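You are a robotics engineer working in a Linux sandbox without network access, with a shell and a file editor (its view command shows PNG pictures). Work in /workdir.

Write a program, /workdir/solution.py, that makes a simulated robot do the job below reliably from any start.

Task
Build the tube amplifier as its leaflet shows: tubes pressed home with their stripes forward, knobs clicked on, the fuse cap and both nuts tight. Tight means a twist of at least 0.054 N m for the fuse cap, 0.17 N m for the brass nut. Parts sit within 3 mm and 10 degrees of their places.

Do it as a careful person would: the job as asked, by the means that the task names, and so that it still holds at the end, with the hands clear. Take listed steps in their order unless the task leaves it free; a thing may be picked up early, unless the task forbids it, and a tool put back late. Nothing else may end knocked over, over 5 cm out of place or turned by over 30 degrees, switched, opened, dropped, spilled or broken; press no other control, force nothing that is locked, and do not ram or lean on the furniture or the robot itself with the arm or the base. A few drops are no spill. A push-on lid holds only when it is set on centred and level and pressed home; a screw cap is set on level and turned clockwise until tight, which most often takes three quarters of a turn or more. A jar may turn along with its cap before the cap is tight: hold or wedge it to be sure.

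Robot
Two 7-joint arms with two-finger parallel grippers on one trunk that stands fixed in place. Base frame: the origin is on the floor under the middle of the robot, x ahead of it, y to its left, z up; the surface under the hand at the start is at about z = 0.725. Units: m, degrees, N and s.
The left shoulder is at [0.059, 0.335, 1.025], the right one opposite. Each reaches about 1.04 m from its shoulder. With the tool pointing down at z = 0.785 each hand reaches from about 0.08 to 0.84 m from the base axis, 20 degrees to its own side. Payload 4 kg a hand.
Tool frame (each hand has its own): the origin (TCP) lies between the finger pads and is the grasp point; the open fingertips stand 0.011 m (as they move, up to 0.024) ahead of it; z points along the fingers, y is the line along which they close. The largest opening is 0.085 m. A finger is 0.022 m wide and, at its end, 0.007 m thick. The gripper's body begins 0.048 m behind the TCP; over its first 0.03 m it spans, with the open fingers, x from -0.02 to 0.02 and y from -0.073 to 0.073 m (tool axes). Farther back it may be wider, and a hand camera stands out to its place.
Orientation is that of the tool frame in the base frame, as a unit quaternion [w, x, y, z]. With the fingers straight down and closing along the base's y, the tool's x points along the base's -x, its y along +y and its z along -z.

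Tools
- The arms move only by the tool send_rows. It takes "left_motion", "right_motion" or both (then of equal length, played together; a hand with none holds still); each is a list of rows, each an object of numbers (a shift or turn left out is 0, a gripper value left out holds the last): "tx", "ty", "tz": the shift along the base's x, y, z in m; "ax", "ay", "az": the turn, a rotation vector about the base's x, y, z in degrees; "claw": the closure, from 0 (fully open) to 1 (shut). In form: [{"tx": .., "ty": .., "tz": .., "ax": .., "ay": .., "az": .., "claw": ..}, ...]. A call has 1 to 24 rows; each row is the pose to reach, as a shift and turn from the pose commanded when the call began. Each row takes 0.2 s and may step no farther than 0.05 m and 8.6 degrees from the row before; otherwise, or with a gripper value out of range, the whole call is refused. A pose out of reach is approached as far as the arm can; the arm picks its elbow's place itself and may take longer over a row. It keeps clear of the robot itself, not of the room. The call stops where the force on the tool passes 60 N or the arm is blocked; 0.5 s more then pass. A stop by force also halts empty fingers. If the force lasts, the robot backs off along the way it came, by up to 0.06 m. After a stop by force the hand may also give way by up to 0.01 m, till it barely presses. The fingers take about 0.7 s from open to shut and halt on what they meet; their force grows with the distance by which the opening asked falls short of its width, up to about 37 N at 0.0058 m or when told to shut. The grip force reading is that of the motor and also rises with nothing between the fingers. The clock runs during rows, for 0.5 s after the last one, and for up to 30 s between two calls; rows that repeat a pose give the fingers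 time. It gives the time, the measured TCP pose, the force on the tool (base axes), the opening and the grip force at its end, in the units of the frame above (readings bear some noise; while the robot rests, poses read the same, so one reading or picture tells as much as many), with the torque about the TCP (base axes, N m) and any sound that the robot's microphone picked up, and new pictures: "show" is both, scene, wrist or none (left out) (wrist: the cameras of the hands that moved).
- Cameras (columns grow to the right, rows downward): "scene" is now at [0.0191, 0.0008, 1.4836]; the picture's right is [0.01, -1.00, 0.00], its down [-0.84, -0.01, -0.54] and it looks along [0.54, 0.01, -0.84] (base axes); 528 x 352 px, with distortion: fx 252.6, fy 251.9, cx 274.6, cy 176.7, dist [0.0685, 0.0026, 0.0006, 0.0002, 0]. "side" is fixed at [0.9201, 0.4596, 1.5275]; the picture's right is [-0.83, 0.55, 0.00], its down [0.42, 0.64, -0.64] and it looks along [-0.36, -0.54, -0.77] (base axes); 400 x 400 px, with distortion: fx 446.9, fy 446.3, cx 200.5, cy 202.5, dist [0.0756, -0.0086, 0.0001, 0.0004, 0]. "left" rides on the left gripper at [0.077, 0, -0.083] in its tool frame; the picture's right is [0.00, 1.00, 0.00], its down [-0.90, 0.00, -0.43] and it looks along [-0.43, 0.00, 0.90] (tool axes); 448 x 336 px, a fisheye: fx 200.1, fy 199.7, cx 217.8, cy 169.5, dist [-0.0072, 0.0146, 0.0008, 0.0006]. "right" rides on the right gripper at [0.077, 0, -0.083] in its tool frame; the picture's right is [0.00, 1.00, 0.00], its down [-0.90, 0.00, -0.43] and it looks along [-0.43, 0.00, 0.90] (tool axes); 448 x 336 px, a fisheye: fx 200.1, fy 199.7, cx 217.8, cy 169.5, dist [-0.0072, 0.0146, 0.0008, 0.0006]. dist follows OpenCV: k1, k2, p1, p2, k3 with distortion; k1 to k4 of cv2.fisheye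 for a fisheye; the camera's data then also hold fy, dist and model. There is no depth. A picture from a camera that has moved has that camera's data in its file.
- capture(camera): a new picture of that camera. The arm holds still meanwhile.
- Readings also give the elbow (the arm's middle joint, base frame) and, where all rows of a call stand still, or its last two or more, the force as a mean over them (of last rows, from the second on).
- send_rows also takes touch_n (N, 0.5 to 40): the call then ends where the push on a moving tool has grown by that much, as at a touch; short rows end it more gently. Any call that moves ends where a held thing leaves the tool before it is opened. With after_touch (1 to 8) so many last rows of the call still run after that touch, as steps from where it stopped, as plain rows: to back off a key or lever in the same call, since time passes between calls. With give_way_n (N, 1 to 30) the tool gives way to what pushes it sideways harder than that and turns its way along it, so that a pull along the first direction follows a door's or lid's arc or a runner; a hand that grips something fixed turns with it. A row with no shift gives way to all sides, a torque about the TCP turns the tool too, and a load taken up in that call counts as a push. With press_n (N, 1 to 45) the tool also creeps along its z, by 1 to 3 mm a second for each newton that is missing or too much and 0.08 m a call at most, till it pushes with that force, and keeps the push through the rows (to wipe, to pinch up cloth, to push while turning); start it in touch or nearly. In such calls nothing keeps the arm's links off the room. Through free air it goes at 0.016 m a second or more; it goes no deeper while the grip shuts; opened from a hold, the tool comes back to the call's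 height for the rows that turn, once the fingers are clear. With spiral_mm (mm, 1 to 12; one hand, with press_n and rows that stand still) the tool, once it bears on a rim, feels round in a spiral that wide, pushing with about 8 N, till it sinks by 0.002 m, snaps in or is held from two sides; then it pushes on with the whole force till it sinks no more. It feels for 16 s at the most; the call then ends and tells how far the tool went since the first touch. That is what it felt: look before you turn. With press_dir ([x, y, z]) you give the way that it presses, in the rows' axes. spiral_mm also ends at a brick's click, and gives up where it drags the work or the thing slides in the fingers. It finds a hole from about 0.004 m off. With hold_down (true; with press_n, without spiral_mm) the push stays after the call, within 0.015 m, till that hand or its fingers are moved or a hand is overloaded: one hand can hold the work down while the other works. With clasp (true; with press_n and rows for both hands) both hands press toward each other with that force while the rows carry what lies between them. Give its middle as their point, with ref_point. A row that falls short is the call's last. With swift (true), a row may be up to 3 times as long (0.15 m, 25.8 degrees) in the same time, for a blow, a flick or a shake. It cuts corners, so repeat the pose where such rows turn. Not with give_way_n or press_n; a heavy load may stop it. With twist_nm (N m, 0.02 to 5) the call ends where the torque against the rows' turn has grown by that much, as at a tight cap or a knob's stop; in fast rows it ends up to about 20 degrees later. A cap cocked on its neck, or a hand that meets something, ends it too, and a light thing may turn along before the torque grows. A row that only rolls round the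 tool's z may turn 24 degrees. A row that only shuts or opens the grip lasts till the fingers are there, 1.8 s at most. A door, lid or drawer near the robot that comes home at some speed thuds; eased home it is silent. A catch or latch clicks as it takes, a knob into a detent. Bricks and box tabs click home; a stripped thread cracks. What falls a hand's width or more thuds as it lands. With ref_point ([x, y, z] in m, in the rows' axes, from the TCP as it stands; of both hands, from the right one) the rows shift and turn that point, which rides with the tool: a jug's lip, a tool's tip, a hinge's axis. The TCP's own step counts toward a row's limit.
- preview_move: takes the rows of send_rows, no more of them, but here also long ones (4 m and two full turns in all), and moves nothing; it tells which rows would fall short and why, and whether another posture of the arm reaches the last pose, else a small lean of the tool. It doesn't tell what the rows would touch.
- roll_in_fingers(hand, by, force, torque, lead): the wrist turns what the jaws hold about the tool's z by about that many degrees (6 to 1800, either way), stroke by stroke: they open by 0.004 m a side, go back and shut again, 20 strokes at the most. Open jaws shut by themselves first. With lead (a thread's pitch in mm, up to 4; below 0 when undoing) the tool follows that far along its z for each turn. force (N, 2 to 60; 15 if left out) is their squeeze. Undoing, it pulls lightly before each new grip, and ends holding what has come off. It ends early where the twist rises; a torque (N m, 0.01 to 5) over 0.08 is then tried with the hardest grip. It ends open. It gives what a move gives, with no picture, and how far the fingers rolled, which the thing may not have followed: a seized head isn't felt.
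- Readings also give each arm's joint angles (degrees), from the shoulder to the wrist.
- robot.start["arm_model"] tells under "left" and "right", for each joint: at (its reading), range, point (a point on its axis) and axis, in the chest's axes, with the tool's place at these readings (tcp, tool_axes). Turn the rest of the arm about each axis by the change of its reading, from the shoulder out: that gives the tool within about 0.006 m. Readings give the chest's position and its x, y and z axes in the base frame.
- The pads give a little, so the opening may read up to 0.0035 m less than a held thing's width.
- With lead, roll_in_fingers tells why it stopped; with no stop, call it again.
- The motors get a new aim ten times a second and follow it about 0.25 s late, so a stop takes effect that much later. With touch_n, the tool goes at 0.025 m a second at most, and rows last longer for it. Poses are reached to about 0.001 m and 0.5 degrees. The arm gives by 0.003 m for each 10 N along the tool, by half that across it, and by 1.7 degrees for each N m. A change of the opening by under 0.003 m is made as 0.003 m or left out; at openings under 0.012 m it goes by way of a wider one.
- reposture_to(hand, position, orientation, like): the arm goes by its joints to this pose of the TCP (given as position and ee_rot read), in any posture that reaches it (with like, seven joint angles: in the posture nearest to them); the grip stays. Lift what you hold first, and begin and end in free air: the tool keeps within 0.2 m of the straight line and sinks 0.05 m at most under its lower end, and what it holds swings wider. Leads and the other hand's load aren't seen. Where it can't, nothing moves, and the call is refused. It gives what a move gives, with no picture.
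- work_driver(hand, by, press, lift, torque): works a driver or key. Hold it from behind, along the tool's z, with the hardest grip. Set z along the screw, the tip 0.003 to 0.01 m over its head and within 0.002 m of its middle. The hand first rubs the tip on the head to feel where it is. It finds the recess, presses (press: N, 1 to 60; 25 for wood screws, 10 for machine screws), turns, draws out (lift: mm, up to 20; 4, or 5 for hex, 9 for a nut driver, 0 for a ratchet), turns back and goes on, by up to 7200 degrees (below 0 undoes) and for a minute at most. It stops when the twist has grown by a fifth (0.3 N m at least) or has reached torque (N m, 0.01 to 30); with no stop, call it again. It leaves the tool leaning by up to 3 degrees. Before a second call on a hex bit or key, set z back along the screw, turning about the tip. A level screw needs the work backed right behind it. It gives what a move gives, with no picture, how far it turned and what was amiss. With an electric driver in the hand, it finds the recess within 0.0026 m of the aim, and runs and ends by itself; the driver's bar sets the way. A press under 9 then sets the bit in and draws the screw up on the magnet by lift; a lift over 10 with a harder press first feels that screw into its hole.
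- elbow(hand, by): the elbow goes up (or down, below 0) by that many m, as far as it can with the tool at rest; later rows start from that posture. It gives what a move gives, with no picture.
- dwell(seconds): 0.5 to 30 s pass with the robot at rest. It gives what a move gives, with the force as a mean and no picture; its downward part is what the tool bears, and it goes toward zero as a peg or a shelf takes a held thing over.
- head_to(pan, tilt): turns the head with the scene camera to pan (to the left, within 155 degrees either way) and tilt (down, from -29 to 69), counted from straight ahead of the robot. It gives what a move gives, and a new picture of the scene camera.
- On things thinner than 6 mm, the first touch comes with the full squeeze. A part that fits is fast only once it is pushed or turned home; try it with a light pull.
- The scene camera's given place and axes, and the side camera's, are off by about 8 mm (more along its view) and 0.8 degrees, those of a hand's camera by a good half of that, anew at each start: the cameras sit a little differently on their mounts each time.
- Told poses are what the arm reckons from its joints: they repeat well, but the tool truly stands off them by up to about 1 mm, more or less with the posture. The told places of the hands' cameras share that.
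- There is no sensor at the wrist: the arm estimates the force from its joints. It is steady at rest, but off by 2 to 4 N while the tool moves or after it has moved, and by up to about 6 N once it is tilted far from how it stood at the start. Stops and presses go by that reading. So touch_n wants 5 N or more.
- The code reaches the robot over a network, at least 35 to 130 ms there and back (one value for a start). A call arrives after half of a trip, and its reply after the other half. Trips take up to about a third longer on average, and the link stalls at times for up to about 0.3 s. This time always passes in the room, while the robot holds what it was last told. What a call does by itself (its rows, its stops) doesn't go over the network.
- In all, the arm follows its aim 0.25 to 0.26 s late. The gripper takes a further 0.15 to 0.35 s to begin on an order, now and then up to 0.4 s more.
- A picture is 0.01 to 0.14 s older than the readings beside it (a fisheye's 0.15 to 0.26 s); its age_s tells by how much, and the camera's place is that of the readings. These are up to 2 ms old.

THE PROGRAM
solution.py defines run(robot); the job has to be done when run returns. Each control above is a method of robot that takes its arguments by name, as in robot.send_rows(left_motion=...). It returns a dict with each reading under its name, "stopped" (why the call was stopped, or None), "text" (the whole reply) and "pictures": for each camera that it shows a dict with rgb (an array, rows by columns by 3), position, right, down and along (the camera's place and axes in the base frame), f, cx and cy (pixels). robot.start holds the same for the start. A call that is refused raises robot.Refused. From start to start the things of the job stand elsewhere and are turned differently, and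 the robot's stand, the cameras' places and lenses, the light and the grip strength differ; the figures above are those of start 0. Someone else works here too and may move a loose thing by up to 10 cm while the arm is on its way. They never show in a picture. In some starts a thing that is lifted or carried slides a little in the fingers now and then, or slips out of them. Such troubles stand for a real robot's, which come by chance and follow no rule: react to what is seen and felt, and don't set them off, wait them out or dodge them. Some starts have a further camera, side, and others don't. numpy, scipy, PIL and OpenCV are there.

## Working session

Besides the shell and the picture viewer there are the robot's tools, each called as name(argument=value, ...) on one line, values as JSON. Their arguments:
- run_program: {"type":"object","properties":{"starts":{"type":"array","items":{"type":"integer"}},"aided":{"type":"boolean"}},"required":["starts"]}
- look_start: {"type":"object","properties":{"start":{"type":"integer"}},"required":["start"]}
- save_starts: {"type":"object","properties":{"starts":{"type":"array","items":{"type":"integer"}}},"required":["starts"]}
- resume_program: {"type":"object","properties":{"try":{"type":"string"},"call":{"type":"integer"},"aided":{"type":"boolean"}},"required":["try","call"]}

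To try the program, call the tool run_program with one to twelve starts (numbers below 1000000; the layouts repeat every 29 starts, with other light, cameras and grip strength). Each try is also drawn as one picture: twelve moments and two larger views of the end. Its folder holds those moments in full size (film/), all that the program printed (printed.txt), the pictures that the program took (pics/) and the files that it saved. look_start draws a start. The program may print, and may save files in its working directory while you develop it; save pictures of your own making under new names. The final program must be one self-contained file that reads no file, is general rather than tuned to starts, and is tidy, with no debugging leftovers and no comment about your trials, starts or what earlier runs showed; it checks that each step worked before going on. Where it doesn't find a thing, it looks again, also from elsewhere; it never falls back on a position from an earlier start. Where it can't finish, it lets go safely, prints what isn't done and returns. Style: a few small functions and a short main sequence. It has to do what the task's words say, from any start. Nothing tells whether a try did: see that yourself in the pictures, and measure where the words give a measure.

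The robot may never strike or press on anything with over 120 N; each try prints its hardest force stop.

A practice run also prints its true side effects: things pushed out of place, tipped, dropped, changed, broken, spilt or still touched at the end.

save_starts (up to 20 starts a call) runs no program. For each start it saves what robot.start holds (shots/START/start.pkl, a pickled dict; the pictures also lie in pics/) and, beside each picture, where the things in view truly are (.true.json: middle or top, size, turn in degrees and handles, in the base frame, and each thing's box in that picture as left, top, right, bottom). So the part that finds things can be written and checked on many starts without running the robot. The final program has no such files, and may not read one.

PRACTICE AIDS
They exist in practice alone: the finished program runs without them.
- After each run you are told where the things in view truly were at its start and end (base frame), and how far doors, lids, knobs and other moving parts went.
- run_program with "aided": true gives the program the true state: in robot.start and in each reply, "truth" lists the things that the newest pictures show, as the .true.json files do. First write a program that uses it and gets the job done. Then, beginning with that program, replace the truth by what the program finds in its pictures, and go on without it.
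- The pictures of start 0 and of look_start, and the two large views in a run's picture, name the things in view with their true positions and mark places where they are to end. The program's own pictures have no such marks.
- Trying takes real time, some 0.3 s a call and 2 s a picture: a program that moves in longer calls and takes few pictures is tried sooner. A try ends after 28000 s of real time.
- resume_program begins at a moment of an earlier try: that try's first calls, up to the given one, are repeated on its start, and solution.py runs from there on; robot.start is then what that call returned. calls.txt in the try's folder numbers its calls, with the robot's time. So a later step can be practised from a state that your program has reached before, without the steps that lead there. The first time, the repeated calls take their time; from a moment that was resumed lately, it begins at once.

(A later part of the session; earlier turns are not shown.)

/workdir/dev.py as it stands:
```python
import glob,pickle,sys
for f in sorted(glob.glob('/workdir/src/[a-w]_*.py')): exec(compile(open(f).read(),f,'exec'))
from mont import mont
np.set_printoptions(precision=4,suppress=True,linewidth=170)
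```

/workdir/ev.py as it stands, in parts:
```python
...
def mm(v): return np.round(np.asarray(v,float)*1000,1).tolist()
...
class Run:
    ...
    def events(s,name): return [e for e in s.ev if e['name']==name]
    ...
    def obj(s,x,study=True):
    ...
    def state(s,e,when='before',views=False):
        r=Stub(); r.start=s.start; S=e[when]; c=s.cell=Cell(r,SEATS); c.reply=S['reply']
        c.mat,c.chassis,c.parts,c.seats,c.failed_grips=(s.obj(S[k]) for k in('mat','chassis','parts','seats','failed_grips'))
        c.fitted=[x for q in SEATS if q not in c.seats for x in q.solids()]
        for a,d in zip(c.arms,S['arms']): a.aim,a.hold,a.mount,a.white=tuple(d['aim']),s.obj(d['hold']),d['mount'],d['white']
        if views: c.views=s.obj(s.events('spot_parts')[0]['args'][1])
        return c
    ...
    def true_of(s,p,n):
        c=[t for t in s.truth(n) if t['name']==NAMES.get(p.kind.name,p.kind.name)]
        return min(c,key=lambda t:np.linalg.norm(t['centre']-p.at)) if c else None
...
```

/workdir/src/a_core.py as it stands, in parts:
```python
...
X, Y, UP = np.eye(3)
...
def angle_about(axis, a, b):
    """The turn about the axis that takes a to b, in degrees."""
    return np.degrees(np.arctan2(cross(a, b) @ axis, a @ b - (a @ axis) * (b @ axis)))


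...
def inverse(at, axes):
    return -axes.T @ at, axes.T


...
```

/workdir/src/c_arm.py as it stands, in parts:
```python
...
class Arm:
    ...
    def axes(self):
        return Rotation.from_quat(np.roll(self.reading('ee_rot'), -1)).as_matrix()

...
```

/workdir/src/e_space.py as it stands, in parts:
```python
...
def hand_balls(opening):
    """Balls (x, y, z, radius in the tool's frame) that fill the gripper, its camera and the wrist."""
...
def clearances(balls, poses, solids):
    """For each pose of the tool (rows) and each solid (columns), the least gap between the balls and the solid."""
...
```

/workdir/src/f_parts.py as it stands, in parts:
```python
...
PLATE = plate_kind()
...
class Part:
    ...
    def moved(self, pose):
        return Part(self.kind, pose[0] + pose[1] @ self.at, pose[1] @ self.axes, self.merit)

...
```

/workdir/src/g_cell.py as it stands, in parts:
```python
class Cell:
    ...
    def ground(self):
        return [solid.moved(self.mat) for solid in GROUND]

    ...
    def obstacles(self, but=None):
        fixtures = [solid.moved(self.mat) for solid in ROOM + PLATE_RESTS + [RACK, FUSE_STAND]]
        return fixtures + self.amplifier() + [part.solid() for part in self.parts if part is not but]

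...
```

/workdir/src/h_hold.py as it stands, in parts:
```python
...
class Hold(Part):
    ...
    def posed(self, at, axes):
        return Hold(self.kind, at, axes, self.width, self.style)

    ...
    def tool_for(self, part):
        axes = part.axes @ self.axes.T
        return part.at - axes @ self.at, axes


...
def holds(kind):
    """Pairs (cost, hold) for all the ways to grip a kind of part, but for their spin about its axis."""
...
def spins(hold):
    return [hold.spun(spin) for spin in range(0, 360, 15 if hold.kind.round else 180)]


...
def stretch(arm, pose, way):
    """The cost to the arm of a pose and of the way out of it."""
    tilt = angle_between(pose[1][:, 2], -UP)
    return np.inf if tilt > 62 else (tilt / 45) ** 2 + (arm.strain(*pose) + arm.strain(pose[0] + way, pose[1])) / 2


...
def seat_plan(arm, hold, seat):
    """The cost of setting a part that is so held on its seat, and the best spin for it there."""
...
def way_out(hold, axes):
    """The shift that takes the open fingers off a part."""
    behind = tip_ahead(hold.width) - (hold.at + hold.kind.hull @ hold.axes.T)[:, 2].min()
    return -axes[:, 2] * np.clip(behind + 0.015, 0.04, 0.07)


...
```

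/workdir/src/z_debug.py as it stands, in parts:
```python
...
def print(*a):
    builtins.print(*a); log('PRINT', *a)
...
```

```bash
cd /workdir && cat src/i_handle.py src/j_build.py
```

```text
def close_on(arm, hold):
    """Shut the fingers; tell whether they meet something of the right width."""
    return -0.0035 < arm.set_opening(0) - hold.width < 0.003


def let_go(arm, play, way):
    """Open the fingers by so much and take them away."""
    opening, arm.hold = arm.opening, None
    arm.set_opening(opening + play)
    arm.line(arm.aim[0] + way, step=0.015)


def grasp(arm, part, hold, pose, opening):
    cell, way = arm.cell, way_out(hold, pose[1])
    arm.set_opening(opening)
    travel(arm, pose[0] + way, pose[1])
    if rated(part.kind, part.at, part.axes, [picture(arm)]).merit < 0.28:
        cell.failed_grips.append(part.at)
        raise Trouble(f'the {part.kind.name} is no longer where it was')
    for _ in range(2):
        if arm.line(*pose, step=0.005, touch_n=6):
            arm.line(arm.aim[0] + 0.001 * unit(way))
        if np.linalg.norm(arm.at - pose[0]) < 0.0045:
            break
    short = arm.axes.T @ (pose[0] - arm.at) * [1, 0, 1]
    if np.linalg.norm(short) > 0.0045 or not close_on(arm, hold):
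        cell.failed_grips.append(part.at)
        arm.set_opening(opening)
        arm.line(pose[0] + way, step=0.015)
        raise Trouble(f'the grip on the {part.kind.name} failed')
    cell.parts.remove(part)
    arm.hold = hold.posed(hold.at + short, hold.axes)
    arm.line(arm.aim[0] + UP * 0.03, step=0.008)


def put_down(arm):
    """Lay what the hand holds on the bare table."""
    _, pose = table_plan(arm, arm.hold, free_spots(arm.cell))
    if not pose:
        raise Trouble(f'no place to lay the {arm.hold.kind.name} down')
    travel(arm, pose[0] + UP * 0.022, pose[1])
    for _ in range(2):
        if arm.at[2] > pose[0][2] + 0.0015:
            arm.line(pose[0] - UP * 0.004, step=0.003, touch_n=6)
    part, way = arm.hold.moved((arm.at, arm.axes)), way_out(arm.hold, pose[1])
    part.merit = 2
    arm.cell.parts.append(part)
    let_go(arm, 0.014, way)


def refit_hold(arm, views, shift, twist):
    """The hold as views (in the tool's frame) show it: the part may lie anyhow between the fingers' faces."""
    hold, kind = arm.hold, arm.hold.kind
    size = np.sqrt(kind.size.max() * kind.width) * 1000

    def score(places, frames):
        strayed = np.linalg.norm(places - hold.at, axis=1) / shift + np.degrees(np.linalg.norm(frames[:, :, 2] - hold.axes[:, 2], axis=1)) / twist
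        return (colour_match(kind, places, frames, views)[0] / size ** 2 + edge_match(kind, places, frames, views)[0] / size
                - 0.03 * strayed)

    places, frames = evolve(score, hold.at[None], hold.axes[None], np.array([shift, 0, shift]), [0, twist, 0], 7, 1)
    return hold.posed(places[0], frames[0])


def in_tool(arm, view):
    return view.moved(inverse(arm.at, arm.axes))


def hands_gap(hold, theirs, opening):
    """The least gap between a hand with one hold on a part and the other hand on its way to another."""
    at, axes = theirs.tool_for(hold)
    own = hand_balls(hold.width + 0.016)
    other = np.vstack([placed(hand_balls(opening), at - back * axes[:, 2], axes) for back in (0, 0.02, 0.05)])
    return np.min(np.linalg.norm(own[:, None, :3] - other[:, :3], axis=2) - own[:, 3:] - other[:, 3])


def meeting_plan(arm, offers):
    """Of the offers (cost, hold for the other hand) the best, and where the tube should be held out for it."""
    hold, other, solids = arm.hold, arm.other, arm.cell.in_the_way()
    towards = other.side if hold.style == 'base' else arm.side
    places = []
    for x, z, azimuth, rise, spin in product((0.33, 0.39, 0.45), (0.83, 0.88, 0.94), (55, 80, 105, 130), (15, 35, 55), range(0, 360, 20)):
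        axes = frame(heading(azimuth * towards) + UP * np.tan(np.radians(rise)), UP) @ turn(UP, spin)
        tube = Part(hold.kind, np.array([x, 0, z]), axes)
        pose = hold.tool_for(tube)
        if pose[1][2, 2] < -0.3 and (strain := arm.strain(*pose)) < 1:
            places.append((strain + (z - 0.83) / 0.08 + (1 + pose[1][2, 2]) ** 2, tube))

    def hindrance(theirs, tube):
        own, pose = hold.tool_for(tube), theirs.tool_for(tube)
        rolls = [(own[0], own[1] @ turn(UP, roll)) for roll in range(0, 360, 60 if hold.style == 'top' else 360)]
        poses = [(pose[0] - back * pose[1][:, 2], pose[1]) for back in (0, 0.08)]
        strain = np.inf if pose[1][2, 2] > -0.3 else max(other.strain(*each) for each in poses) + (1 + pose[1][2, 2]) ** 2
        if theirs.style == 'top':
            rolls += [(pose[0], pose[1] @ turn(UP, roll)) for roll in range(60, 360, 60)]
        return strain if strain > 3 or clearances(hand_balls(0.06), rolls + poses, solids).min() > 0.015 else np.inf

    @cache
    def place_for(theirs):
        if hands_gap(hold, theirs, theirs.width + 0.024) < 0.003:
            return np.inf, None
        return cheapest(places, lambda tube: hindrance(theirs, tube))

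    least = min([cost for cost, _ in places], default=0)
    _, best = cheapest([(cost + least, theirs) for cost, theirs in offers], lambda theirs: max(place_for(theirs)[0] - least - 0.4, 0))
    if not best:
        raise Trouble(f'the hands cannot meet with the {hold.kind.name}')
    return best[0], place_for(best[0])[1][0]


def meet(arm, offers):
    """Hold the tube out, and bring the other hand to just short of the best of the offered holds."""
    theirs, tube = meeting_plan(arm, offers)
    travel(arm, *arm.hold.tool_for(tube))
    arm.other.set_opening(theirs.width + 0.024)
    at, axes = theirs.tool_for(tube)
    travel(arm.other, at - 0.08 * axes[:, 2], axes, alone=False)
    return theirs


def hand_over(giver, theirs):
    taker = giver.other
    giver.hold = refit_hold(giver, [in_tool(giver, picture(arm)) for arm in (giver, taker)], 0.004, 12)
    at, axes = theirs.tool_for(giver.hold.moved((giver.at, giver.axes)))
    if taker.strain(at, axes) == np.inf or angle_between(axes[:, 2], taker.axes[:, 2]) > 20:
        return giver
    taker.line(at - 0.07 * axes[:, 2], axes, step=0.015)
    taker.line(at, step=0.005, touch_n=8)
    if np.linalg.norm(taker.at - at) > 0.004 or not close_on(taker, theirs):
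        taker.set_opening(theirs.width + 0.024)
        taker.line(at - 0.08 * axes[:, 2], step=0.015)
        raise Trouble(f'the {theirs.kind.name} could not be handed over')
    taker.hold = theirs
    let_go(giver, 0.016, -0.08 * giver.axes[:, 2])
    return taker


def stripe_shows(tube, view):
    """For every other degree round a tube's base, how much of a light streak a view shows there, and how well it sees."""
    normals = np.array([heading(angle) for angle in range(0, 360, 2)]) @ tube.axes.T
    grid = tube.at + 0.0155 * normals + (np.linspace(0.016, 0.028, 9) - tube.kind.height / 2)[:, None, None] * tube.axes[:, 2]
    light = np.median(view.sample(grid)[..., 1], 0) / 255
    sight = np.clip(np.sum(unit(view.pose()[0] - grid[4]) * normals, 1) - 0.4, 0, 0.3) * view.sample(grid, view.clear).mean(0)
    return light - np.maximum(np.roll(light, 6), np.roll(light, -6)), sight


def read_stripe(arm):
    """Turn the tube before the other hand's camera, to learn how it is held and where its stripe is."""
    roll = arm.side * arm.joints_for(*arm.aim)[0][6]
    at, axes = arm.aim
    views = []
    for wanted in np.arange(-150, 151, 50) * (-1 if roll > 0 else 1):
        arm.glide(arm.swing(arm.aim, (at, axes @ turn(UP, wanted - roll))))
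        views.append(in_tool(arm, picture(arm.other)))
    hold = arm.hold = refit_hold(arm, views, 0.003, 6)
    streaks, sights = map(np.array, zip(*[stripe_shows(polish(hold, [view], 0.0008), view) for view in views]))
    streaks = ndimage.gaussian_filter1d(streaks, 1, mode='wrap')
    steady = np.where(sights > 0.05, ndimage.maximum_filter1d(streaks, 5, mode='wrap'), 1).min(0) * (sights.max(0) > 0.05)
    score = steady + (streaks * sights).sum(0) / (sights.sum(0) + 0.05)
    if score.max() < 0.1:
        raise Trouble(f'the stripe of the {hold.kind.name} was not seen')
    arm.hold = hold.spun(2 * score.argmax() + 90)


def pass_tube(arm, seat):
    """Pass a tube between the hands until one holds it so that it can go in with its stripe forward."""
    prospects, known, met = Prospects(arm.cell, seat), False, False
    for _ in range(7):
        if arm.hold.style == 'base':
            offers = [(cost + prospects.direct(arm.other, each), each) for cost, hold in holds(seat.kind) if hold.style == 'top'
                      for each in spins(hold)]
            offers = offers if known else [(abs(each.lean) / 10, each) for _, each in offers if abs(each.lean) < 15]
        else:
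            offers = [(abs(hold.lean - 90) / 30, each) for cost, hold in holds(seat.kind)
                      if hold.style == 'base' and cost == 0 and 65 < hold.lean < 115 for each in spins(hold)[::2]]
        if arm.hold.style == 'top':
            if not met:
                meet(arm, offers)
            read_stripe(arm)
            known = True
            if prospects.direct(arm, arm.hold) < prospects.least[arm] + 1.5:
                return arm
        arm, met = hand_over(arm, meet(arm, offers)), True
    raise Trouble(f'no good hold on the {seat.kind.name}')


def fetch(cell, seat):
    """The arm that has taken a part for this seat; none if the part first had to be laid down anew."""
    part, views = locate(cell, seat.kind)
    arm, hold, pose, opening, staged = pick_plan(cell, part, views, seat)
    grasp(arm, part, hold, pose, opening)
    if staged:
        return put_down(arm)
    return pass_tube(arm, seat) if seat.kind in TUBES else arm


SEATS = ([Seat(COVER, 'cover', TRANSFORMER, 0, 0.034), Seat(FUSE, 'fuse', FUSE_HOLDER, 0, 0.022),
          Seat(CAP, 'fuse cap', FUSE_HOLDER, 0.0161, 0.032, 0.0026)]
         + [Seat(SMALL_TUBE, f'{name} small tube', SOCKETS[i], 0.002, 0.014) for name, i in (('left', 1), ('right', 2))]
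         + [Seat(LARGE_TUBE, f'{name} large tube', SOCKETS[i], 0.002, 0.014) for name, i in (('left', 0), ('right', 3))]
         + [Seat(SPACER, f'{name} spacer', stud, 0, 0.051) for name, stud in zip(('left', 'right'), STUDS)]
         + [Seat(PLATE, 'guard plate', np.zeros(3), 0.034, 0.099)]
         + [Seat(NUT, f'{name} nut', stud, 0.039, 0.051, 0.006) for name, stud in zip(('left', 'right'), STUDS)]
         + [Seat(KNOB, f'{name} knob', shaft, 0.0035, 0.013) for name, shaft in zip(('left', 'middle', 'right'), SHAFTS)])
# For what is screwed on: pitch, the most turns it can take, the twist to stop at, and how far the grip is asked to give.
THREADS = {CAP: (0.0013, 4, 0.14, 0.0048), NUT: (0.001, 9, 0.25, 0.01)}


def find_chassis_again(arm):
    overview(arm.cell)
    if not place_chassis(arm.cell, [view for view, _, _ in view_chassis(arm.cell, [arm])]):
        raise Trouble('the chassis was not found again')


def hover(arm, seat):
    """Bring the part to just over its seat, checking on the chassis and on the hold."""
    cell = arm.cell
    for _ in range(3):
        _, spin = seat_plan(arm, arm.hold, seat)
        if spin is None:
            break
        at, axes = arm.hold.tool_for(seat.part(spin).moved(cell.chassis))
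        travel(arm, at + UP * (seat.drop + 0.015), axes)
        view = picture(arm)
        if not track_chassis(cell, view):
            find_chassis_again(arm.other)
            continue
        check_hold(arm, view)
        at, axes = arm.hold.tool_for(seat.part(spin).moved(cell.chassis))
        arm.line(at + cell.chassis[1][:, 2] * (seat.drop + 0.006), axes, step=0.005)
        return
    raise Trouble(f'the {seat.name} could not be brought over its place')


def check_hold(arm, view):
    refit_hold(arm, [in_tool(arm, view)], 0.004, 10)


def gap(arm, seat):
    """How far the held part is over its seat."""
    part = arm.hold.moved((arm.at, arm.axes)).moved(inverse(*arm.cell.chassis))
    return (part.at - seat.part().at)[2] - seat.thread


def press(arm, poses, force, **options):
    return arm.send(poses, press_n=force, press_dir=list(-arm.cell.chassis[1][:, 2]), **options)


def find_keyway(arm, seat):
    """Turn a tube to and fro on its socket until its key drops in."""
    up, turned = arm.cell.chassis[1][:, 2], 0
    for angle in (8, 0, -8, -16, -24, -16, -8, 0, 8, 16, 24, 16, 8, 0):
        if gap(arm, seat) < 0.005:
            return
        at, axes = arm.aim
        middle, R = at + axes @ arm.hold.at, turn(up, angle - turned)
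        press(arm, [(middle + R @ (at - middle), R @ axes)] * 4, 8)
        turned = angle


def lower(arm, seat):
    """Lower the part on to its seat, feeling for the way in where it meets a rim."""
    up, slack = arm.cell.chassis[1][:, 2], 0.0012 if seat.kind is CAP else 0.003
    for attempt in range(4):
        arm.line(arm.aim[0] - up * (max(gap(arm, seat), 0) + 0.003), step=0.004, touch_n=6)
        if gap(arm, seat) < slack + 0.001 * attempt:
            return
        if seat.kind in TUBES and (gap(arm, seat) < 0.0105) != attempt % 2:
            find_keyway(arm, seat)
        else:
            press(arm, [arm.aim] * 4, 9, spiral_mm=3 + attempt)
        arm.ease()
        if gap(arm, seat) < slack + 0.001:
            return
    raise Trouble(f'the {seat.name} does not go on to its place')


def press_home(arm, snaps):
    """Press ever harder until a snap is heard; tell whether it was."""
    for force in (18, 24, 30):
        if arm.cell.snaps == snaps:
            press(arm, [arm.aim] * 6, force)
    arm.ease()
    return arm.cell.snaps > snaps


def press_on_top(arm, seat, snaps):
    """Press a part home with closed fingertips."""
    top = seat.part().moved(arm.cell.chassis).at + UP * seat.kind.height / 2
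    arm.set_opening(0)
    at = top - arm.aim[1][:, 2] * tip_ahead(0)
    arm.line(at + UP * 0.012, step=0.01)
    home = arm.line(at - UP * 0.004, step=0.003, touch_n=6) and press_home(arm, snaps)
    arm.line(at + UP * 0.03, step=0.01)
    return home


def upright_plan(cell, place, opening, sweep):
    """The arm and the tool's pose, upright on the chassis with the TCP at a place of it, with room to roll by the sweep."""
    at, up, solids = cell.chassis[0] + cell.chassis[1] @ place, cell.chassis[1][:, 2], cell.obstacles()

    def poses(azimuth):
        return [(at, cell.chassis[1] @ down(azimuth + turned)) for turned in range(0, -sweep - 1, -30)]

    choices = [(max(stretch(arm, pose, 0.03 * up) for pose in poses(azimuth)) + 0.3 * (arm.at[2] > 0.92), arm, azimuth)
               for arm in cell.arms for azimuth in range(0, 360, 15)]
    _, best = cheapest(choices, lambda _, azimuth: max(crowding(pose, opening, 0.03 * up, solids) for pose in poses(azimuth)))
    if not best:
        raise Trouble('no room for an upright hand')
    return best[0], poses(best[1])[0]


def feel_top(cell, seat):
    """How far the top of a part stands over where it should be, felt with the fingertips."""
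    opening, up = 0.009 * (seat.kind in (SPACER, NUT)), cell.chassis[1][:, 2]
    place = seat.foot + UP * (seat.kind.height + tip_ahead(opening)) + X * 0.099 * (seat.kind is PLATE)
    arm, (at, axes) = upright_plan(cell, place + UP * 0.005, opening, 0)
    arm.set_opening(opening)
    travel(arm, at + up * 0.025, axes)
    arm.line(at - up * 0.011, step=0.003, touch_n=6)
    height = (arm.at - at) @ up + 0.005
    arm.line(at + up * 0.03, step=0.012)
    return height


def insert(arm, seat):
    """Set the held part on its seat; press it home if it snaps, else feel whether it is down."""
    cell, snaps, snapping = arm.cell, arm.cell.snaps, seat.kind in TUBES + (KNOB,)
    hover(arm, seat)
    lower(arm, seat)
    home = snapping and press_home(arm, snaps)
    let_go(arm, 0.006, cell.chassis[1][:, 2] * np.linalg.norm(way_out(arm.hold, arm.axes)))
    cell.unsure = seat
    if not (home or (press_on_top(arm, seat, snaps) if snapping else abs(feel_top(cell, seat) - seat.thread) < 0.0028)):
        raise Trouble(f'the {seat.name} is not home')


def screw(cell, seat):
    """Screw a part down by quarter turns until the twist stops two of them early; tell whether it did."""
    pitch, turns, twist, give = THREADS[seat.kind]
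    hold, up, stops = holds(seat.kind)[0][1], cell.chassis[1][:, 2], 0
    opening, lowest = hold.width + 0.009, seat.foot + UP * (tip_ahead(hold.width) + 0.002 + 0.004 * (seat.kind is CAP))
    arm, (at, axes) = upright_plan(cell, lowest, opening, 90)
    arm.set_opening(opening)
    travel(arm, at + up * 0.035, axes)
    at = at + up * seat.thread
    arm.line(at, step=0.005, touch_n=6)
    for stroke in range(4 * turns):
        if abs(arm.set_opening(hold.width - give) - hold.width) > 0.003:
            break
        stopped = arm.play(straight(arm.aim, (at - up * 0.0012, turn(up, -90) @ axes), turn_step=10), twist_nm=twist)
        stops = stops + 1 if stopped and (not stops or angle_between(arm.axes[:, 0], axes[:, 0]) < 50) else 0
        at = at + (arm.at - at) * [0.5, 0.5, 0] - up * pitch / 4 * (stroke * pitch / 4 < seat.thread)
        arm.set_opening(opening)
        if stops == 2:
            break
        arm.play(straight(arm.aim, (at, axes), turn_step=22.5))
    arm.set_opening(opening)
    arm.line(arm.aim[0] + up * 0.035, step=0.012)
    return stops == 2


def tighten(cell, seat):
    for _ in range(3):
        if screw(cell, seat) and abs(feel_top(cell, seat)) < 0.002:
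            return
    raise Trouble(f'the {seat.name} did not get tight')


def recover(cell):
    """Free the hands after a trouble, and note where a lost part is to be looked for."""
    for arm in cell.arms:
        if arm.hold and arm.opening < 0.6 * arm.hold.width:
            lost, arm.hold = arm.hold.moved((arm.at, arm.axes)), None
            lost.at[2] -= min(floor.distance(lost.at) for floor in cell.floors()) - lost.kind.width / 2
            cell.parts.append(Part(lost.kind, lost.at, np.eye(3), 2))
        arm.ease()
        if arm.at[2] < 0.9:
            arm.line(arm.aim[0] + UP * 0.04, step=0.01)
    if cell.unsure:
        part, cell.unsure = cell.unsure.part().moved(cell.chassis), None
        cell.parts.append(Part(part.kind, part.at, part.axes, 2))
    for arm in cell.arms:
        if arm.hold:
            put_down(arm)


def fit(cell, seat):
    """Bring a part to a seat and make it fast there; tell whether that was done."""
    troubled = False
    for _ in range(10):
        try:
            if troubled:
                recover(cell)
            troubled = False
            if arm := fetch(cell, seat):
                insert(arm, seat)
                if seat.kind in THREADS:
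                    tighten(cell, seat)
                return True
        except (Trouble, cell.robot.Refused) as trouble:
            print(f'{seat.name}: {trouble}')
            troubled = True
    return False


def run(robot):
    cell = Cell(robot, SEATS)
    try:
        calibrate(cell)
        take_stock(cell)
        while cell.seats and fit(cell, cell.seats[0]):
            seat, cell.unsure = cell.seats.pop(0), None
            cell.fitted += seat.solids()
            cell.parts = [part for part in cell.parts if cell.wanted(part.kind)]
        recover(cell)
        for arm in cell.arms:
            park(arm)
    except (Trouble, robot.Refused) as trouble:
        print(trouble)
    print('Not done: ' + ', '.join(seat.name for seat in cell.seats) if cell.seats else 'The amplifier is built.')
```

```bash
cd /workdir && cat src/z_debug.py ev.py lg.py
```

```text
import time, pickle, traceback, builtins
np.set_printoptions(precision=4, suppress=True, linewidth=220)
NAMES = {'cover': 'transformer cover', 'nut': 'brass nut', 'knob': 'amplifier knob'}
class G: cell = None; depth = 0; log = None; ev = None; n = 0; t = 0; truth = []; T0 = time.time(); known = {}
def log(*a):
    if G.log: builtins.print('[%d %.0fs]' % (G.n, G.t) + ' ' * G.depth, *a, file=G.log, flush=True)
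def print(*a):
    builtins.print(*a); log('PRINT', *a)
def mm(v): return np.round(np.asarray(v) * 1000, 1).tolist()
def plain(x):
    if isinstance(x, Hold): return ('Hold', x.kind.name, x.at.copy(), x.axes.copy(), x.width, x.style)
    if isinstance(x, Part): return ('Part', x.kind.name, x.at.copy(), x.axes.copy(), x.merit)
    if isinstance(x, Kind): return ('Kind', x.name)
    if isinstance(x, Seat): return ('Seat', x.name)
    if isinstance(x, Arm): return ('Arm', x.name)
    if isinstance(x, Cell): return ('Cell',)
    if isinstance(x, View): return ('View', x.id, x.told_at, x.told_axes, x.mount.copy(), getattr(x, 'white', None), getattr(x, 'balls', None))
    if isinstance(x, (list, tuple)): return [plain(e) for e in x]
    if isinstance(x, dict): return {k: plain(v) for k, v in x.items()}
    if isinstance(x, np.ndarray): return x.copy()
    return x if isinstance(x, (int, float, str, bool, type(None), np.generic)) else repr(x)
def snapshot():
    c = G.cell
    return plain(dict(mat=c.mat, chassis=c.chassis, parts=c.parts, seats=c.seats, failed_grips=c.failed_grips,
                      arms=[dict(aim=a.aim, hold=a.hold, mount=a.mount, white=a.white) for a in c.arms],
                      reply={k: v for k, v in c.reply.items() if k not in ('pictures', 'text', 'truth', 'arm_model')}))
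def event(name, **kw):
    if G.ev: pickle.dump(dict(name=name, n=G.n, t=G.t, **kw), G.ev); G.ev.flush()
class Spy:
    def __init__(s, r): s.r = r; s.start = r.start; s.Refused = r.Refused
    def __getattr__(s, k):
        def f(**kw):
            out = getattr(s.r, k)(**kw); G.n += 1; G.t = out.get('t', G.t)
            for cam, p in (out.get('pictures') or {}).items(): p['id'] = (G.n, cam)
            if out.get('truth') and out.get('pictures'):
                G.truth = [t for t in out['truth'] if 'centre' in t]; event('truth', truth=G.truth)
                for t in G.truth:
                    if t['name'] in ('amplifier chassis', 'green work mat'): G.known[t['name']] = t
            if k != 'capture': event('call', kind=k, kw=kw, out={a: b for a, b in out.items() if a not in ('pictures', 'truth')})
            opts = {a: b for a, b in kw.items() if not a.endswith('motion') and a != 'press_dir'}
            if k == 'send_rows' and (opts or out['stopped'] or out.get('heard')):
                h = 'left' if 'left_motion' in kw else 'right'; c = G.cell; a = c.arms[h == 'right']; c.reply = out
                where = mm(a.at)
                if a.hold and c.chassis:
                    p = a.hold.moved((a.at, a.axes)).moved(inverse(*c.chassis)); where = ('foot', mm(p.at - p.axes[:, 2] * p.kind.height / 2))
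                log('   .', h[0], opts, where, 'F', out[h + '_contact_force'], 'T', out[h + '_torque'], 'w', out[h + '_width'], (out['stopped'] or '').replace('stopped in ', '')[:90], out.get('heard') or '')
            return out
        return f
_init = View.__init__
def _view_init(s, picture, mount): _init(s, picture, mount); s.id = picture.get('id')
View.__init__ = _view_init
_studied = studied
def studied(view, white, balls): view.white, view.balls = white, balls; return _studied(view, white, balls)
_cell_init = Cell.__init__
def _ci(s, robot, seats): G.cell = s; _cell_init(s, robot, seats)
Cell.__init__ = _ci
def versus(p, truth=None):
    c = [t for t in truth or G.truth if t['name'] == NAMES.get(p.kind.name, p.kind.name)]
    if not c: return 'truth -'
    t = min(c, key=lambda t: np.linalg.norm(t['centre'] - p.at))
    return 'err %s tilt %.0f/%s yaw %.0f/%s' % (mm(p.at - t['centre']), p.tilt, t['tilt'], angle_about(UP, X, p.axes[:, 0]), t['yaw'])
def show(x):
    if isinstance(x, Hold): return '<hold %s %s lean %.0f at %s>' % (x.kind.name, x.style, x.lean, mm(x.at))
    if isinstance(x, Part): return '<%s %s tilt %.0f m %.2f>' % (x.kind.name, mm(x.at), x.tilt, x.merit)
    if isinstance(x, (Kind, Seat, Arm)): return x.name
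    if isinstance(x, Cell): return ''
    if isinstance(x, View): return 'v%s' % (x.id and x.id[0])
    if isinstance(x, np.ndarray): return str(x.round(3).tolist()) if x.ndim == 1 else 'z%s' % x[:, 2].round(2).tolist()
    if isinstance(x, (list, tuple)): return '(' + ' '.join(show(e) for e in x[:8]) + ')'
    return '%.3f' % x if isinstance(x, float) else str(x)[:20]
def held(a): return a.hold and show(a.hold) + ' ' + versus(a.hold.moved((a.at, a.axes)))
def chassis_error():
    c, t = G.cell.chassis, G.known.get('amplifier chassis')
    return t and 'chassis err %s yaw %.1f/%s tilt %.1f/%s' % (mm(c[0] + c[1] @ [0, 0.005, 0.0073] - t['centre']), angle_about(UP, X, c[1][:, 0]), t['yaw'], angle_between(c[1][:, 2], UP), t['tilt'])
def seat_error(seat):
    p = seat.part().moved(G.cell.chassis); return versus(p)
AFTER = dict(overview=lambda r, *a: chassis_error(), calibrate=lambda r, *a: (chassis_error(), [a.mount for a in G.cell.arms], [a.white for a in G.cell.arms]),
             track_chassis=lambda r, *a: chassis_error(), refit=lambda r, *a: versus(r),
             take_stock=lambda r, *a: (mm(G.cell.mat[0]), angle_about(UP, X, G.cell.mat[1][:, 0]), G.known.get('green work mat'), [show(p) for p in G.cell.parts]),
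             check_hold=lambda r, a, *b: held(a), read_stripe=lambda r, a: held(a), refit_hold=lambda r, a, *b: versus(r.moved((a.at, a.axes))),
             feel_top=lambda r, a, seat: ('%.1f mm' % (r * 1000), seat_error(seat)), insert=lambda r, a, seat: seat_error(seat))
def traced(name, keep):
    f = globals()[name]
    def g(*a, **kw):
        before = snapshot() if keep else None; args = plain(a) if keep else None; n0 = G.n; t0 = time.process_time(); mark = len(G.log.buffer_marks) if 0 else 0
        log('>', name, ' '.join(show(x) for x in a)); G.depth += 1
        try: r = f(*a, **kw)
        except BaseException as e:
            G.depth -= 1; log('!', name, repr(e))
            if keep: event(name, n0=n0, args=args, kw=plain(kw), before=before, error=repr(e))
            raise
        G.depth -= 1
        log('<', name, '' if r is None else show(r), 'cpu %.1f' % (time.process_time() - t0), AFTER[name](r, *a) if name in AFTER else '')
        if keep: event(name, n0=n0, args=args, kw=plain(kw), before=before, after=snapshot(), result=plain(r))
        return r
    globals()[name] = g
for _n in '''overview calibrate place_chassis touch_deck take_stock spot_parts examine refit pick_plan grasp put_down refit_hold meeting_plan hand_over read_stripe
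 find_chassis_again hover track_chassis check_hold lower find_keyway press_home press_on_top feel_top insert screw tighten recover fit survey'''.split():
    if _n in globals(): traced(_n, True)
_run = run
def run(robot):
    G.log, G.ev = open('log.txt', 'w'), open('events.pkl', 'wb')
    event('start', start={k: v for k, v in robot.start.items() if k != 'pictures'})
    try:
        _run(Spy(robot))
    except Exception:
        log(traceback.format_exc()); builtins.print(traceback.format_exc()[-700:])
    builtins.print('t %.0f calls %d real %.0f cpu %.0f' % (G.t, G.n, time.time() - G.T0, time.process_time()))
import os; os.environ['OMP_NUM_THREADS']='1'
exec(open('/workdir/dev.py').read())
import json,time
from PIL import Image
KINDS={k.name:k for k in (COVER,FUSE,CAP,SMALL_TUBE,LARGE_TUBE,SPACER,PLATE,NUT,KNOB)}
NAMES={'cover':'transformer cover','nut':'brass nut','knob':'amplifier knob'}
def mm(v): return np.round(np.asarray(v,float)*1000,1).tolist()
class Stub:
    Refused=Exception
class Run:
    def __init__(s,d,start=None):
        s.dir=d if start is None else '/workdir/runs/%03d_start%d'%(d,start); s.ev=[]; s.name=s.dir.split('/')[-1]
        with open(s.dir+'/events.pkl','rb') as f:
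            try:
                while 1: s.ev.append(pickle.load(f))
            except (EOFError,pickle.UnpicklingError): pass
        s.start=s.ev[0]['start']; s.truths={e['n']:e['truth'] for e in s.ev if e['name']=='truth'}; s.cell=None
        s.files=dict(zip([int(l.split()[0]) for l in open(s.dir+'/calls.txt') if l.split()[-1] in('capture','head_to')],sorted(glob.glob(s.dir+'/pics/*.json'),key=lambda f:int(f.split('/')[-1].split('_')[0]))[len(glob.glob(s.dir+'/pics/000*.json')):]))
    def events(s,name): return [e for e in s.ev if e['name']==name]
    def at(s,name,n): return min(s.events(name),key=lambda e:abs(e['n']-n))
    def pic(s,id):
        b=s.files[id[0]][:-5]; assert b.endswith(id[1]); p=json.load(open(b+'.json')); p['rgb']=np.array(Image.open(b+'.png').convert('RGB')); p.setdefault('model',None); return p
    def obj(s,x,study=True):
        if isinstance(x,tuple) and x and isinstance(x[0],str):
            if x[0]=='Hold': return Hold(KINDS[x[1]],*x[2:])
            if x[0]=='Part': return Part(KINDS[x[1]],*x[2:])
            if x[0]=='Kind': return KINDS[x[1]]
            if x[0]=='Seat': return next(q for q in SEATS if q.name==x[1])
            if x[0]=='Arm': return s.cell.arms[x[1]=='right']
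            if x[0]=='Cell': return s.cell
            if x[0]=='View':
                v=View(s.pic(x[1]),x[4]); v.id=x[1]; v.told_at,v.told_axes=x[2],x[3]; v.white,v.balls=x[5],x[6]
                if study and x[5] is not None:
                    w=View(s.pic(x[1]),x[4]); studied(w,x[5],x[6]); v.evidence,v.edges,v.clear=w.evidence,w.edges,w.clear
                return v
        if isinstance(x,list): return [s.obj(e,study) for e in x]
        if isinstance(x,dict): return {k:s.obj(v,study) for k,v in x.items()}
        return x
    def state(s,e,when='before',views=False):
        r=Stub(); r.start=s.start; S=e[when]; c=s.cell=Cell(r,SEATS); c.reply=S['reply']
        c.mat,c.chassis,c.parts,c.seats,c.failed_grips=(s.obj(S[k]) for k in('mat','chassis','parts','seats','failed_grips'))
        c.fitted=[x for q in SEATS if q not in c.seats for x in q.solids()]
        for a,d in zip(c.arms,S['arms']): a.aim,a.hold,a.mount,a.white=tuple(d['aim']),s.obj(d['hold']),d['mount'],d['white']
        if views: c.views=s.obj(s.events('spot_parts')[0]['args'][1])
        return c
    def truth(s,n): return s.truths[max(k for k in s.truths if k<=n)]
    def true_of(s,p,n):
        c=[t for t in s.truth(n) if t['name']==NAMES.get(p.kind.name,p.kind.name)]
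        return min(c,key=lambda t:np.linalg.norm(t['centre']-p.at)) if c else None
def crop(view,parts,point=None,half=40,scale=4,cols=((0,255,0),(255,0,255),(0,255,255)),raw=False):
    point=parts[0].at if point is None else point
    c=np.round(view.project(np.asarray(point,float))).astype(int); im=np.pad(view.rgb,((400,400),(400,400),(0,0))); c=np.clip(c,-300,700)
    im=im[c[1]-half+400:c[1]+half+400,c[0]-half+400:c[0]+half+400]
    im=np.ascontiguousarray(np.clip(cv2.resize(im,None,fx=scale,fy=scale,interpolation=cv2.INTER_CUBIC),0,255).astype(np.uint8))
    for p,col in zip([] if raw else parts,cols*5):
        L=p.kind.lines; eye=(view.pose()[0]-p.at)@p.axes*1000
        a,b=(((eye-L[:,:3])*n).sum(1)>0 for n in(L[:,6:9],L[:,9:12])); ok=(a!=b)|(a&(L[:,12]>0))
        for u in (view.project(p.at+L[ok,:3].astype(float)/1000@p.axes.T)-c+half+0.5)*scale-0.5: cv2.circle(im,(int(u[0]*8),int(u[1]*8)),8,col,-1,cv2.LINE_AA,3)
    return im
import sys,re
# lg.py RUN START from to [grep]
r,s,a,b=map(int,sys.argv[1:5]); pat=sys.argv[5] if len(sys.argv)>5 else None
for l in open('/workdir/runs/%03d_start%d/log.txt'%(r,s)):
    m=re.match(r'\[(\d+) ',l)
    if m and not a<=int(m[1])<=b: continue
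    if pat and not re.search(pat,l): continue
    if not pat and re.search(r'> (refit|track_chassis|check_hold|refit_hold|pick_plan|meeting_plan|examine)|< (examine|check_hold XX|hover|lower|grasp)',l): continue
    l=re.sub(r'\s+',' ',l).replace('step=','').replace("'",'').replace(' cpu 0.0','').replace(', ',',')
    l=re.sub(r'claw: ?(\d\.\d\d)\d*',r'claw \1',l); l=re.sub(r' T \[[^\]]*\]','',l) if 'twist' not in l else l
    l=l.replace('the push on the tool','push').replace('the force on the tool','force')
    print(l[:200])
```

```bash
cd /workdir && cat > t4.py <<'EOF'
from ev import *
r=Run(23,5)
e=[e for e in r.events('pick_plan') if 'error' in e and e['args'][1][1]=='guard plate'][0]
c=r.state(e,views=True); args=r.obj(e['args'])
_,part,views,seat=args
print(mm(part.at),part.tilt,part.merit, r.true_of(part,e['n']))
print('mat',mm(c.mat[0]),angle_about(UP,X,c.mat[1][:,0]),'chassis',mm(c.chassis[0]),angle_about(UP,X,c.chassis[1][:,0]))
solids=c.ground()+c.obstacles(but=part)
for arm in c.arms:
  for cost,hold in holds(PLATE):
    if hold.lean%10>1 and hold.lean%10<9: continue
    for sp in spins(hold):
        pose=sp.tool_for(part); st=stretch(arm,pose,UP*.03)
        if st<np.inf:
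            way=way_out(hold,pose[1])
            g=clearances(hand_balls(hold.width+.009),[(pose[0]+s*way,pose[1]) for s in (0,.15,.4,.7,1)],solids).min(0)
            print(arm.name,round(hold.lean),'%.2f'%cost,'st %.2f'%st,[(i,round(x*1000,1)) for i,x in enumerate(g) if x<.004], 'seat',seat_plan(arm,hold,seat))
EOF
python t4.py 2>&1 | tail -40
```

```text
[703.0, -48.2, 748.9] 0.3452522484650003 1.1593416850847675 {'name': 'guard plate', 'centre': [0.703, -0.048, 0.749], 'size': [0.258, 0.056, 0.005], 'yaw': -90.0, 'tilt': 0, 'foot_top_z': [0.747, 0.752]}
mat [611.0, -44.0, 0.0] -2.000621890372531e-12 chassis [557.4, -47.7, 770.6] -89.969906471311
left -30 0.00 st 0.49 [(21, np.float64(1.6)), (39, np.float64(3.8))] seat (inf, None)
left -20 0.00 st 0.50 [(21, np.float64(1.6)), (39, np.float64(3.8))] seat (inf, None)
left -10 0.00 st 1.00 [(21, np.float64(1.7)), (39, np.float64(3.8))] seat (inf, None)
left 10 0.00 st 1.00 [(21, np.float64(1.7)), (39, np.float64(3.8))] seat (inf, None)
left 20 0.00 st 0.50 [(21, np.float64(1.6)), (39, np.float64(3.8))] seat (inf, None)
left 30 0.00 st 0.49 [(21, np.float64(1.6)), (39, np.float64(3.8))] seat (inf, None)
left -30 0.28 st 0.48 [(21, np.float64(1.6)), (39, np.float64(3.8))] seat (inf, None)
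left -20 0.28 st 0.50 [(21, np.float64(1.7)), (39, np.float64(3.8))] seat (inf, None)
left -10 0.28 st 1.00 [(21, np.float64(1.9)), (39, np.float64(3.8))] seat (inf, None)
left 10 0.28 st 1.00 [(21, np.float64(1.9)), (39, np.float64(3.8))] seat (inf, None)
left 20 0.28 st 0.50 [(21, np.float64(1.7)), (39, np.float64(3.8))] seat (inf, None)
left 30 0.28 st 0.48 [(21, np.float64(1.6)), (39, np.float64(3.8))] seat (inf, None)
right -30 0.00 st 0.45 [(39, np.float64(3.8))] seat (inf, None)
right -20 0.00 st 0.20 [(21, np.float64(3.5)), (39, np.float64(3.8))] seat (inf, None)
right -10 0.00 st 0.14 [(21, np.float64(1.9)), (39, np.float64(3.8))] seat (inf, None)
right 0 0.00 st 0.45 [(21, np.float64(1.8)), (39, np.float64(3.8))] seat (inf, None)
right 0 0.00 st 0.45 [(21, np.float64(1.8)), (39, np.float64(3.8))] seat (inf, None)
right 10 0.00 st 0.14 [(21, np.float64(1.9)), (39, np.float64(3.8))] seat (inf, None)
right 20 0.00 st 0.20 [(21, np.float64(3.5)), (39, np.float64(3.8))] seat (inf, None)
right 30 0.00 st 0.45 [(39, np.float64(3.8))] seat (inf, None)
right -30 0.28 st 0.45 [(39, np.float64(3.8))] seat (inf, None)
right -20 0.28 st 0.20 [(39, np.float64(3.8))] seat (inf, None)
right -10 0.28 st 0.15 [(21, np.float64(2.8)), (39, np.float64(3.8))] seat (inf, None)
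right 0 0.28 st 0.46 [(21, np.float64(2.6)), (39, np.float64(4.0))] seat (inf, None)
right 0 0.28 st 0.46 [(21, np.float64(2.6)), (39, np.float64(4.0))] seat (inf, None)
right 10 0.28 st 0.15 [(21, np.float64(2.8)), (39, np.float64(3.8))] seat (inf, None)
right 20 0.28 st 0.20 [(39, np.float64(3.8))] seat (inf, None)
right 30 0.28 st 0.45 [(39, np.float64(3.8))] seat (inf, None)
```

```bash
cd /workdir && cat >> t4.py <<'EOF'
print()
solids=c.obstacles()
for off in (0,0.015,0.022,0.03,0.043):
 for cost,hold in holds(PLATE):
  if round(hold.lean) in (0,-20,20) and cost==0:
    h=hold.posed(hold.at+hold.axes[:,0]*off,hold.axes)
    for spin in (0,180):
        pose=h.tool_for(seat.part(spin).moved(c.chassis)); way=UP*(seat.drop+.015)
        g=clearances(hand_balls(hold.width+.006),[(pose[0]+s*way,pose[1]) for s in (0,.15,.4,.7,1)],solids).min(0)
        print(off,round(hold.lean),spin,[(mm(solids[i].moved(inverse(*c.chassis)).at),round(float(x)*1000,1)) for i,x in enumerate(g) if x<.004],[round(stretch(a,pose,way),2) for a in c.arms])
EOF
python t4.py 2>&1 | tail -30
```

```text
0 -20 0 [([-30.0, 55.0, 17.0], -0.7), ([-30.0, 55.0, 20.0], -4.7)] [np.float64(1.02), np.float64(0.2)]
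0 -20 180 [([-30.0, 55.0, 17.0], -1.7), ([-30.0, 55.0, 20.0], -4.7)] [np.float64(0.2), np.float64(0.2)]
0 0 0 [([-30.0, 55.0, 17.0], -0.7), ([-30.0, 55.0, 20.0], -4.7)] [np.float64(0.0), np.float64(0.0)]
0 0 180 [([-30.0, 55.0, 17.0], -0.7), ([-30.0, 55.0, 20.0], -4.7)] [np.float64(0.04), np.float64(0.0)]
0 20 0 [([-30.0, 55.0, 17.0], -1.7), ([-30.0, 55.0, 20.0], -4.7), ([-64.0, 0.0, 50.5], -9.3)] [np.float64(0.2), np.float64(0.3)]
0 20 180 [([-30.0, 55.0, 17.0], -0.7), ([-30.0, 55.0, 20.0], -4.7), ([64.0, 0.0, 50.5], -9.3)] [np.float64(1.15), np.float64(0.2)]
0.015 -20 0 [([-30.0, 55.0, 17.0], -1.7), ([-30.0, 55.0, 20.0], -4.7)] [np.float64(0.66), np.float64(0.2)]
0.015 -20 180 [([-30.0, 55.0, 17.0], 0.3), ([-30.0, 55.0, 20.0], -3.5)] [np.float64(0.2), np.float64(0.2)]
0.015 0 0 [([-30.0, 55.0, 17.0], -0.7), ([-30.0, 55.0, 20.0], -4.7)] [np.float64(0.0), np.float64(0.0)]
0.015 0 180 [([-30.0, 55.0, 17.0], 0.5), ([-30.0, 55.0, 20.0], -4.0)] [np.float64(0.05), np.float64(0.0)]
0.015 20 0 [([-30.0, 55.0, 17.0], -1.7), ([-30.0, 55.0, 20.0], -4.7), ([-64.0, 0.0, 50.5], -6.1)] [np.float64(0.2), np.float64(0.31)]
0.015 20 180 [([-30.0, 55.0, 17.0], 2.5), ([-30.0, 55.0, 20.0], -3.6), ([64.0, 0.0, 50.5], -6.1)] [np.float64(inf), np.float64(0.2)]
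0.022 -20 0 [([-30.0, 55.0, 17.0], -1.7), ([-30.0, 55.0, 20.0], -4.7)] [np.float64(0.54), np.float64(0.2)]
0.022 -20 180 [([-30.0, 55.0, 20.0], 1.0)] [np.float64(0.2), np.float64(0.2)]
0.022 0 0 [([-30.0, 55.0, 17.0], -0.7), ([-30.0, 55.0, 20.0], -4.7)] [np.float64(0.0), np.float64(0.0)]
0.022 0 180 [([-30.0, 55.0, 20.0], 3.0)] [np.float64(0.05), np.float64(0.0)]
0.022 20 0 [([-30.0, 55.0, 17.0], -1.7), ([-30.0, 55.0, 20.0], -4.7), ([-64.0, 0.0, 50.5], -7.3)] [np.float64(0.2), np.float64(0.31)]
0.022 20 180 [([-30.0, 55.0, 20.0], 3.4), ([64.0, 0.0, 50.5], -7.3)] [np.float64(inf), np.float64(0.2)]
0.03 -20 0 [([-30.0, 55.0, 17.0], -1.7), ([-30.0, 55.0, 20.0], -4.7), ([64.0, 0.0, 50.5], 0.4)] [np.float64(0.43), np.float64(0.2)]
0.03 -20 180 [([-64.0, 0.0, 50.5], 0.4)] [np.float64(0.2), np.float64(0.2)]
0.03 0 0 [([-30.0, 55.0, 17.0], -0.7), ([-30.0, 55.0, 20.0], -4.7)] [np.float64(0.0), np.float64(0.0)]
0.03 0 180 [] [np.float64(0.06), np.float64(0.0)]
0.03 20 0 [([-30.0, 55.0, 17.0], -1.7), ([-30.0, 55.0, 20.0], -4.7), ([-64.0, 0.0, 50.5], -7.3)] [np.float64(0.2), np.float64(0.33)]
0.03 20 180 [([64.0, 0.0, 50.5], -7.3)] [np.float64(inf), np.float64(0.2)]
0.043 -20 0 [([-30.0, 55.0, 17.0], -1.7), ([-30.0, 55.0, 20.0], -4.7), ([64.0, 0.0, 50.5], -3.5)] [np.float64(0.29), np.float64(0.2)]
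0.043 -20 180 [([-64.0, 0.0, 50.5], -3.5)] [np.float64(0.2), np.float64(0.2)]
0.043 0 0 [([-30.0, 55.0, 17.0], -0.7), ([-30.0, 55.0, 20.0], -4.7), ([-64.0, 0.0, 50.5], 0.3)] [np.float64(0.0), np.float64(0.01)]
0.043 0 180 [([64.0, 0.0, 50.5], 0.3)] [np.float64(0.09), np.float64(0.0)]
0.043 20 0 [([-30.0, 55.0, 17.0], -1.7), ([-30.0, 55.0, 20.0], -4.7), ([-64.0, 0.0, 50.5], -6.9)] [np.float64(0.2), np.float64(0.37)]
0.043 20 180 [([64.0, 0.0, 50.5], -6.9)] [np.float64(inf), np.float64(0.2)]
```

```bash
cd /workdir && for s in 5 18 0; do echo == $s; awk '/> screw/,/< screw/' runs/023_start$s/log.txt | grep -E "twist|screw" | sed -E "s/\s+/ /g; s/\{'twist_nm': 0.14\}//; s/the twist against.*/STOP/" | cut -c1-150 | head -24; done; ls runs/023_start5
```

```text
== 5
[181 374s] > screw fuse cap
[186 385s] . r  [613.2, -122.8, 819.5] F [-0.2, -0.7, 0.7] T [-0.15, -0.4, 0.23] w 0.0197 row 9 (right hand): the torque grew by the amount asked; the
[190 392s] . r  [613.3, -123.9, 819.9] F [0.7, -0.4, 0.9] T [-0.07, -0.11, -0.09] w 0.0197 row 6 (right hand): the torque grew by the amount asked; th
[194 398s] . r  [613.2, -123.5, 818.7] F [-1.2, -0.8, 1.3] T [-0.01, -0.31, 0.09] w 0.0197 
[198 405s] . r  [613.2, -123.8, 818.6] F [-1.0, -2.3, 2.8] T [0.13, -0.22, -0.16] w 0.0197 
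[202 411s] . r  [612.6, -123.5, 818.8] F [-0.7, -0.7, 1.0] T [0.06, -0.36, 0.09] w 0.0197 row 3 (right hand): the torque grew by the amount asked; the
[206 416s] . r  [613.2, -123.6, 818.2] F [-0.8, 0.0, -0.5] T [0.0, -0.28, 0.23] w 0.0197 row 3 (right hand): the torque grew by the amount asked; the 
[209 419s] < screw True cpu 0.3 
== 18
[185 393s] > screw fuse cap
[190 402s] . r  [661.3, -221.7, 818.1] F [0.3, 0.7, -0.4] T [0.12, -0.05, -0.11] w 0.0195 row 4 (right hand): the torque grew by the amount asked; the
[194 409s] . r  [662.9, -222.2, 819.3] F [3.2, 0.7, -1.6] T [-0.1, -0.25, 0.08] w 0.0195 
[198 414s] . r  [662.2, -222.3, 818.9] F [0.4, 0.4, 0.3] T [-0.01, 0.17, 0.03] w 0.0195 row 5 (right hand): the torque grew by the amount asked; the c
[202 420s] . r  [662.7, -222.3, 817.9] F [2.4, 1.2, 0.6] T [-0.12, -0.04, -0.09] w 0.0195 
[206 427s] . r  [662.8, -222.4, 817.4] F [-1.1, 0.5, 2.3] T [-0.21, -0.04, -0.12] w 0.0195 
[210 434s] . r  [662.7, -222.3, 817.2] F [-0.3, -1.4, 1.3] T [0.06, 0.02, -0.01] w 0.0195 
[214 443s] . r  [662.7, -222.0, 816.4] F [0.4, -2.0, -0.4] T [-0.19, 0.23, -0.05] w 0.0195 
[218 451s] . r  [663.0, -222.2, 816.3] F [0.9, -2.2, -1.3] T [0.32, 0.14, 0.01] w 0.0195 
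[222 458s] . r  [662.9, -222.4, 816.5] F [-1.5, 0.2, -0.2] T [-0.17, -0.22, 0.04] w 0.0195 
[226 464s] . r  [662.6, -222.4, 816.5] F [0.5, -0.5, -1.5] T [0.05, 0.12, -0.12] w 0.0195 row 3 (right hand): the torque grew by the amount asked; the
[230 470s] . r  [662.8, -222.3, 816.0] F [1.5, -0.4, -0.7] T [-0.08, 0.08, -0.07] w 0.0199 
[234 476s] . r  [663.0, -222.6, 816.9] F [-1.6, 0.9, -0.9] T [-0.31, -0.06, -0.1] w 0.0195 row 3 (right hand): the torque grew by the amount asked; th
[238 480s] . r  [662.6, -222.4, 816.9] F [0.4, -0.2, -0.2] T [0.01, 0.14, 0.01] w 0.0195 row 3 (right hand): the torque grew by the amount asked; the 
[241 483s] < screw True cpu 0.4 
== 0
calls.txt
events.pkl
film
film.png
log.txt
pics
printed.txt
solution.py
```

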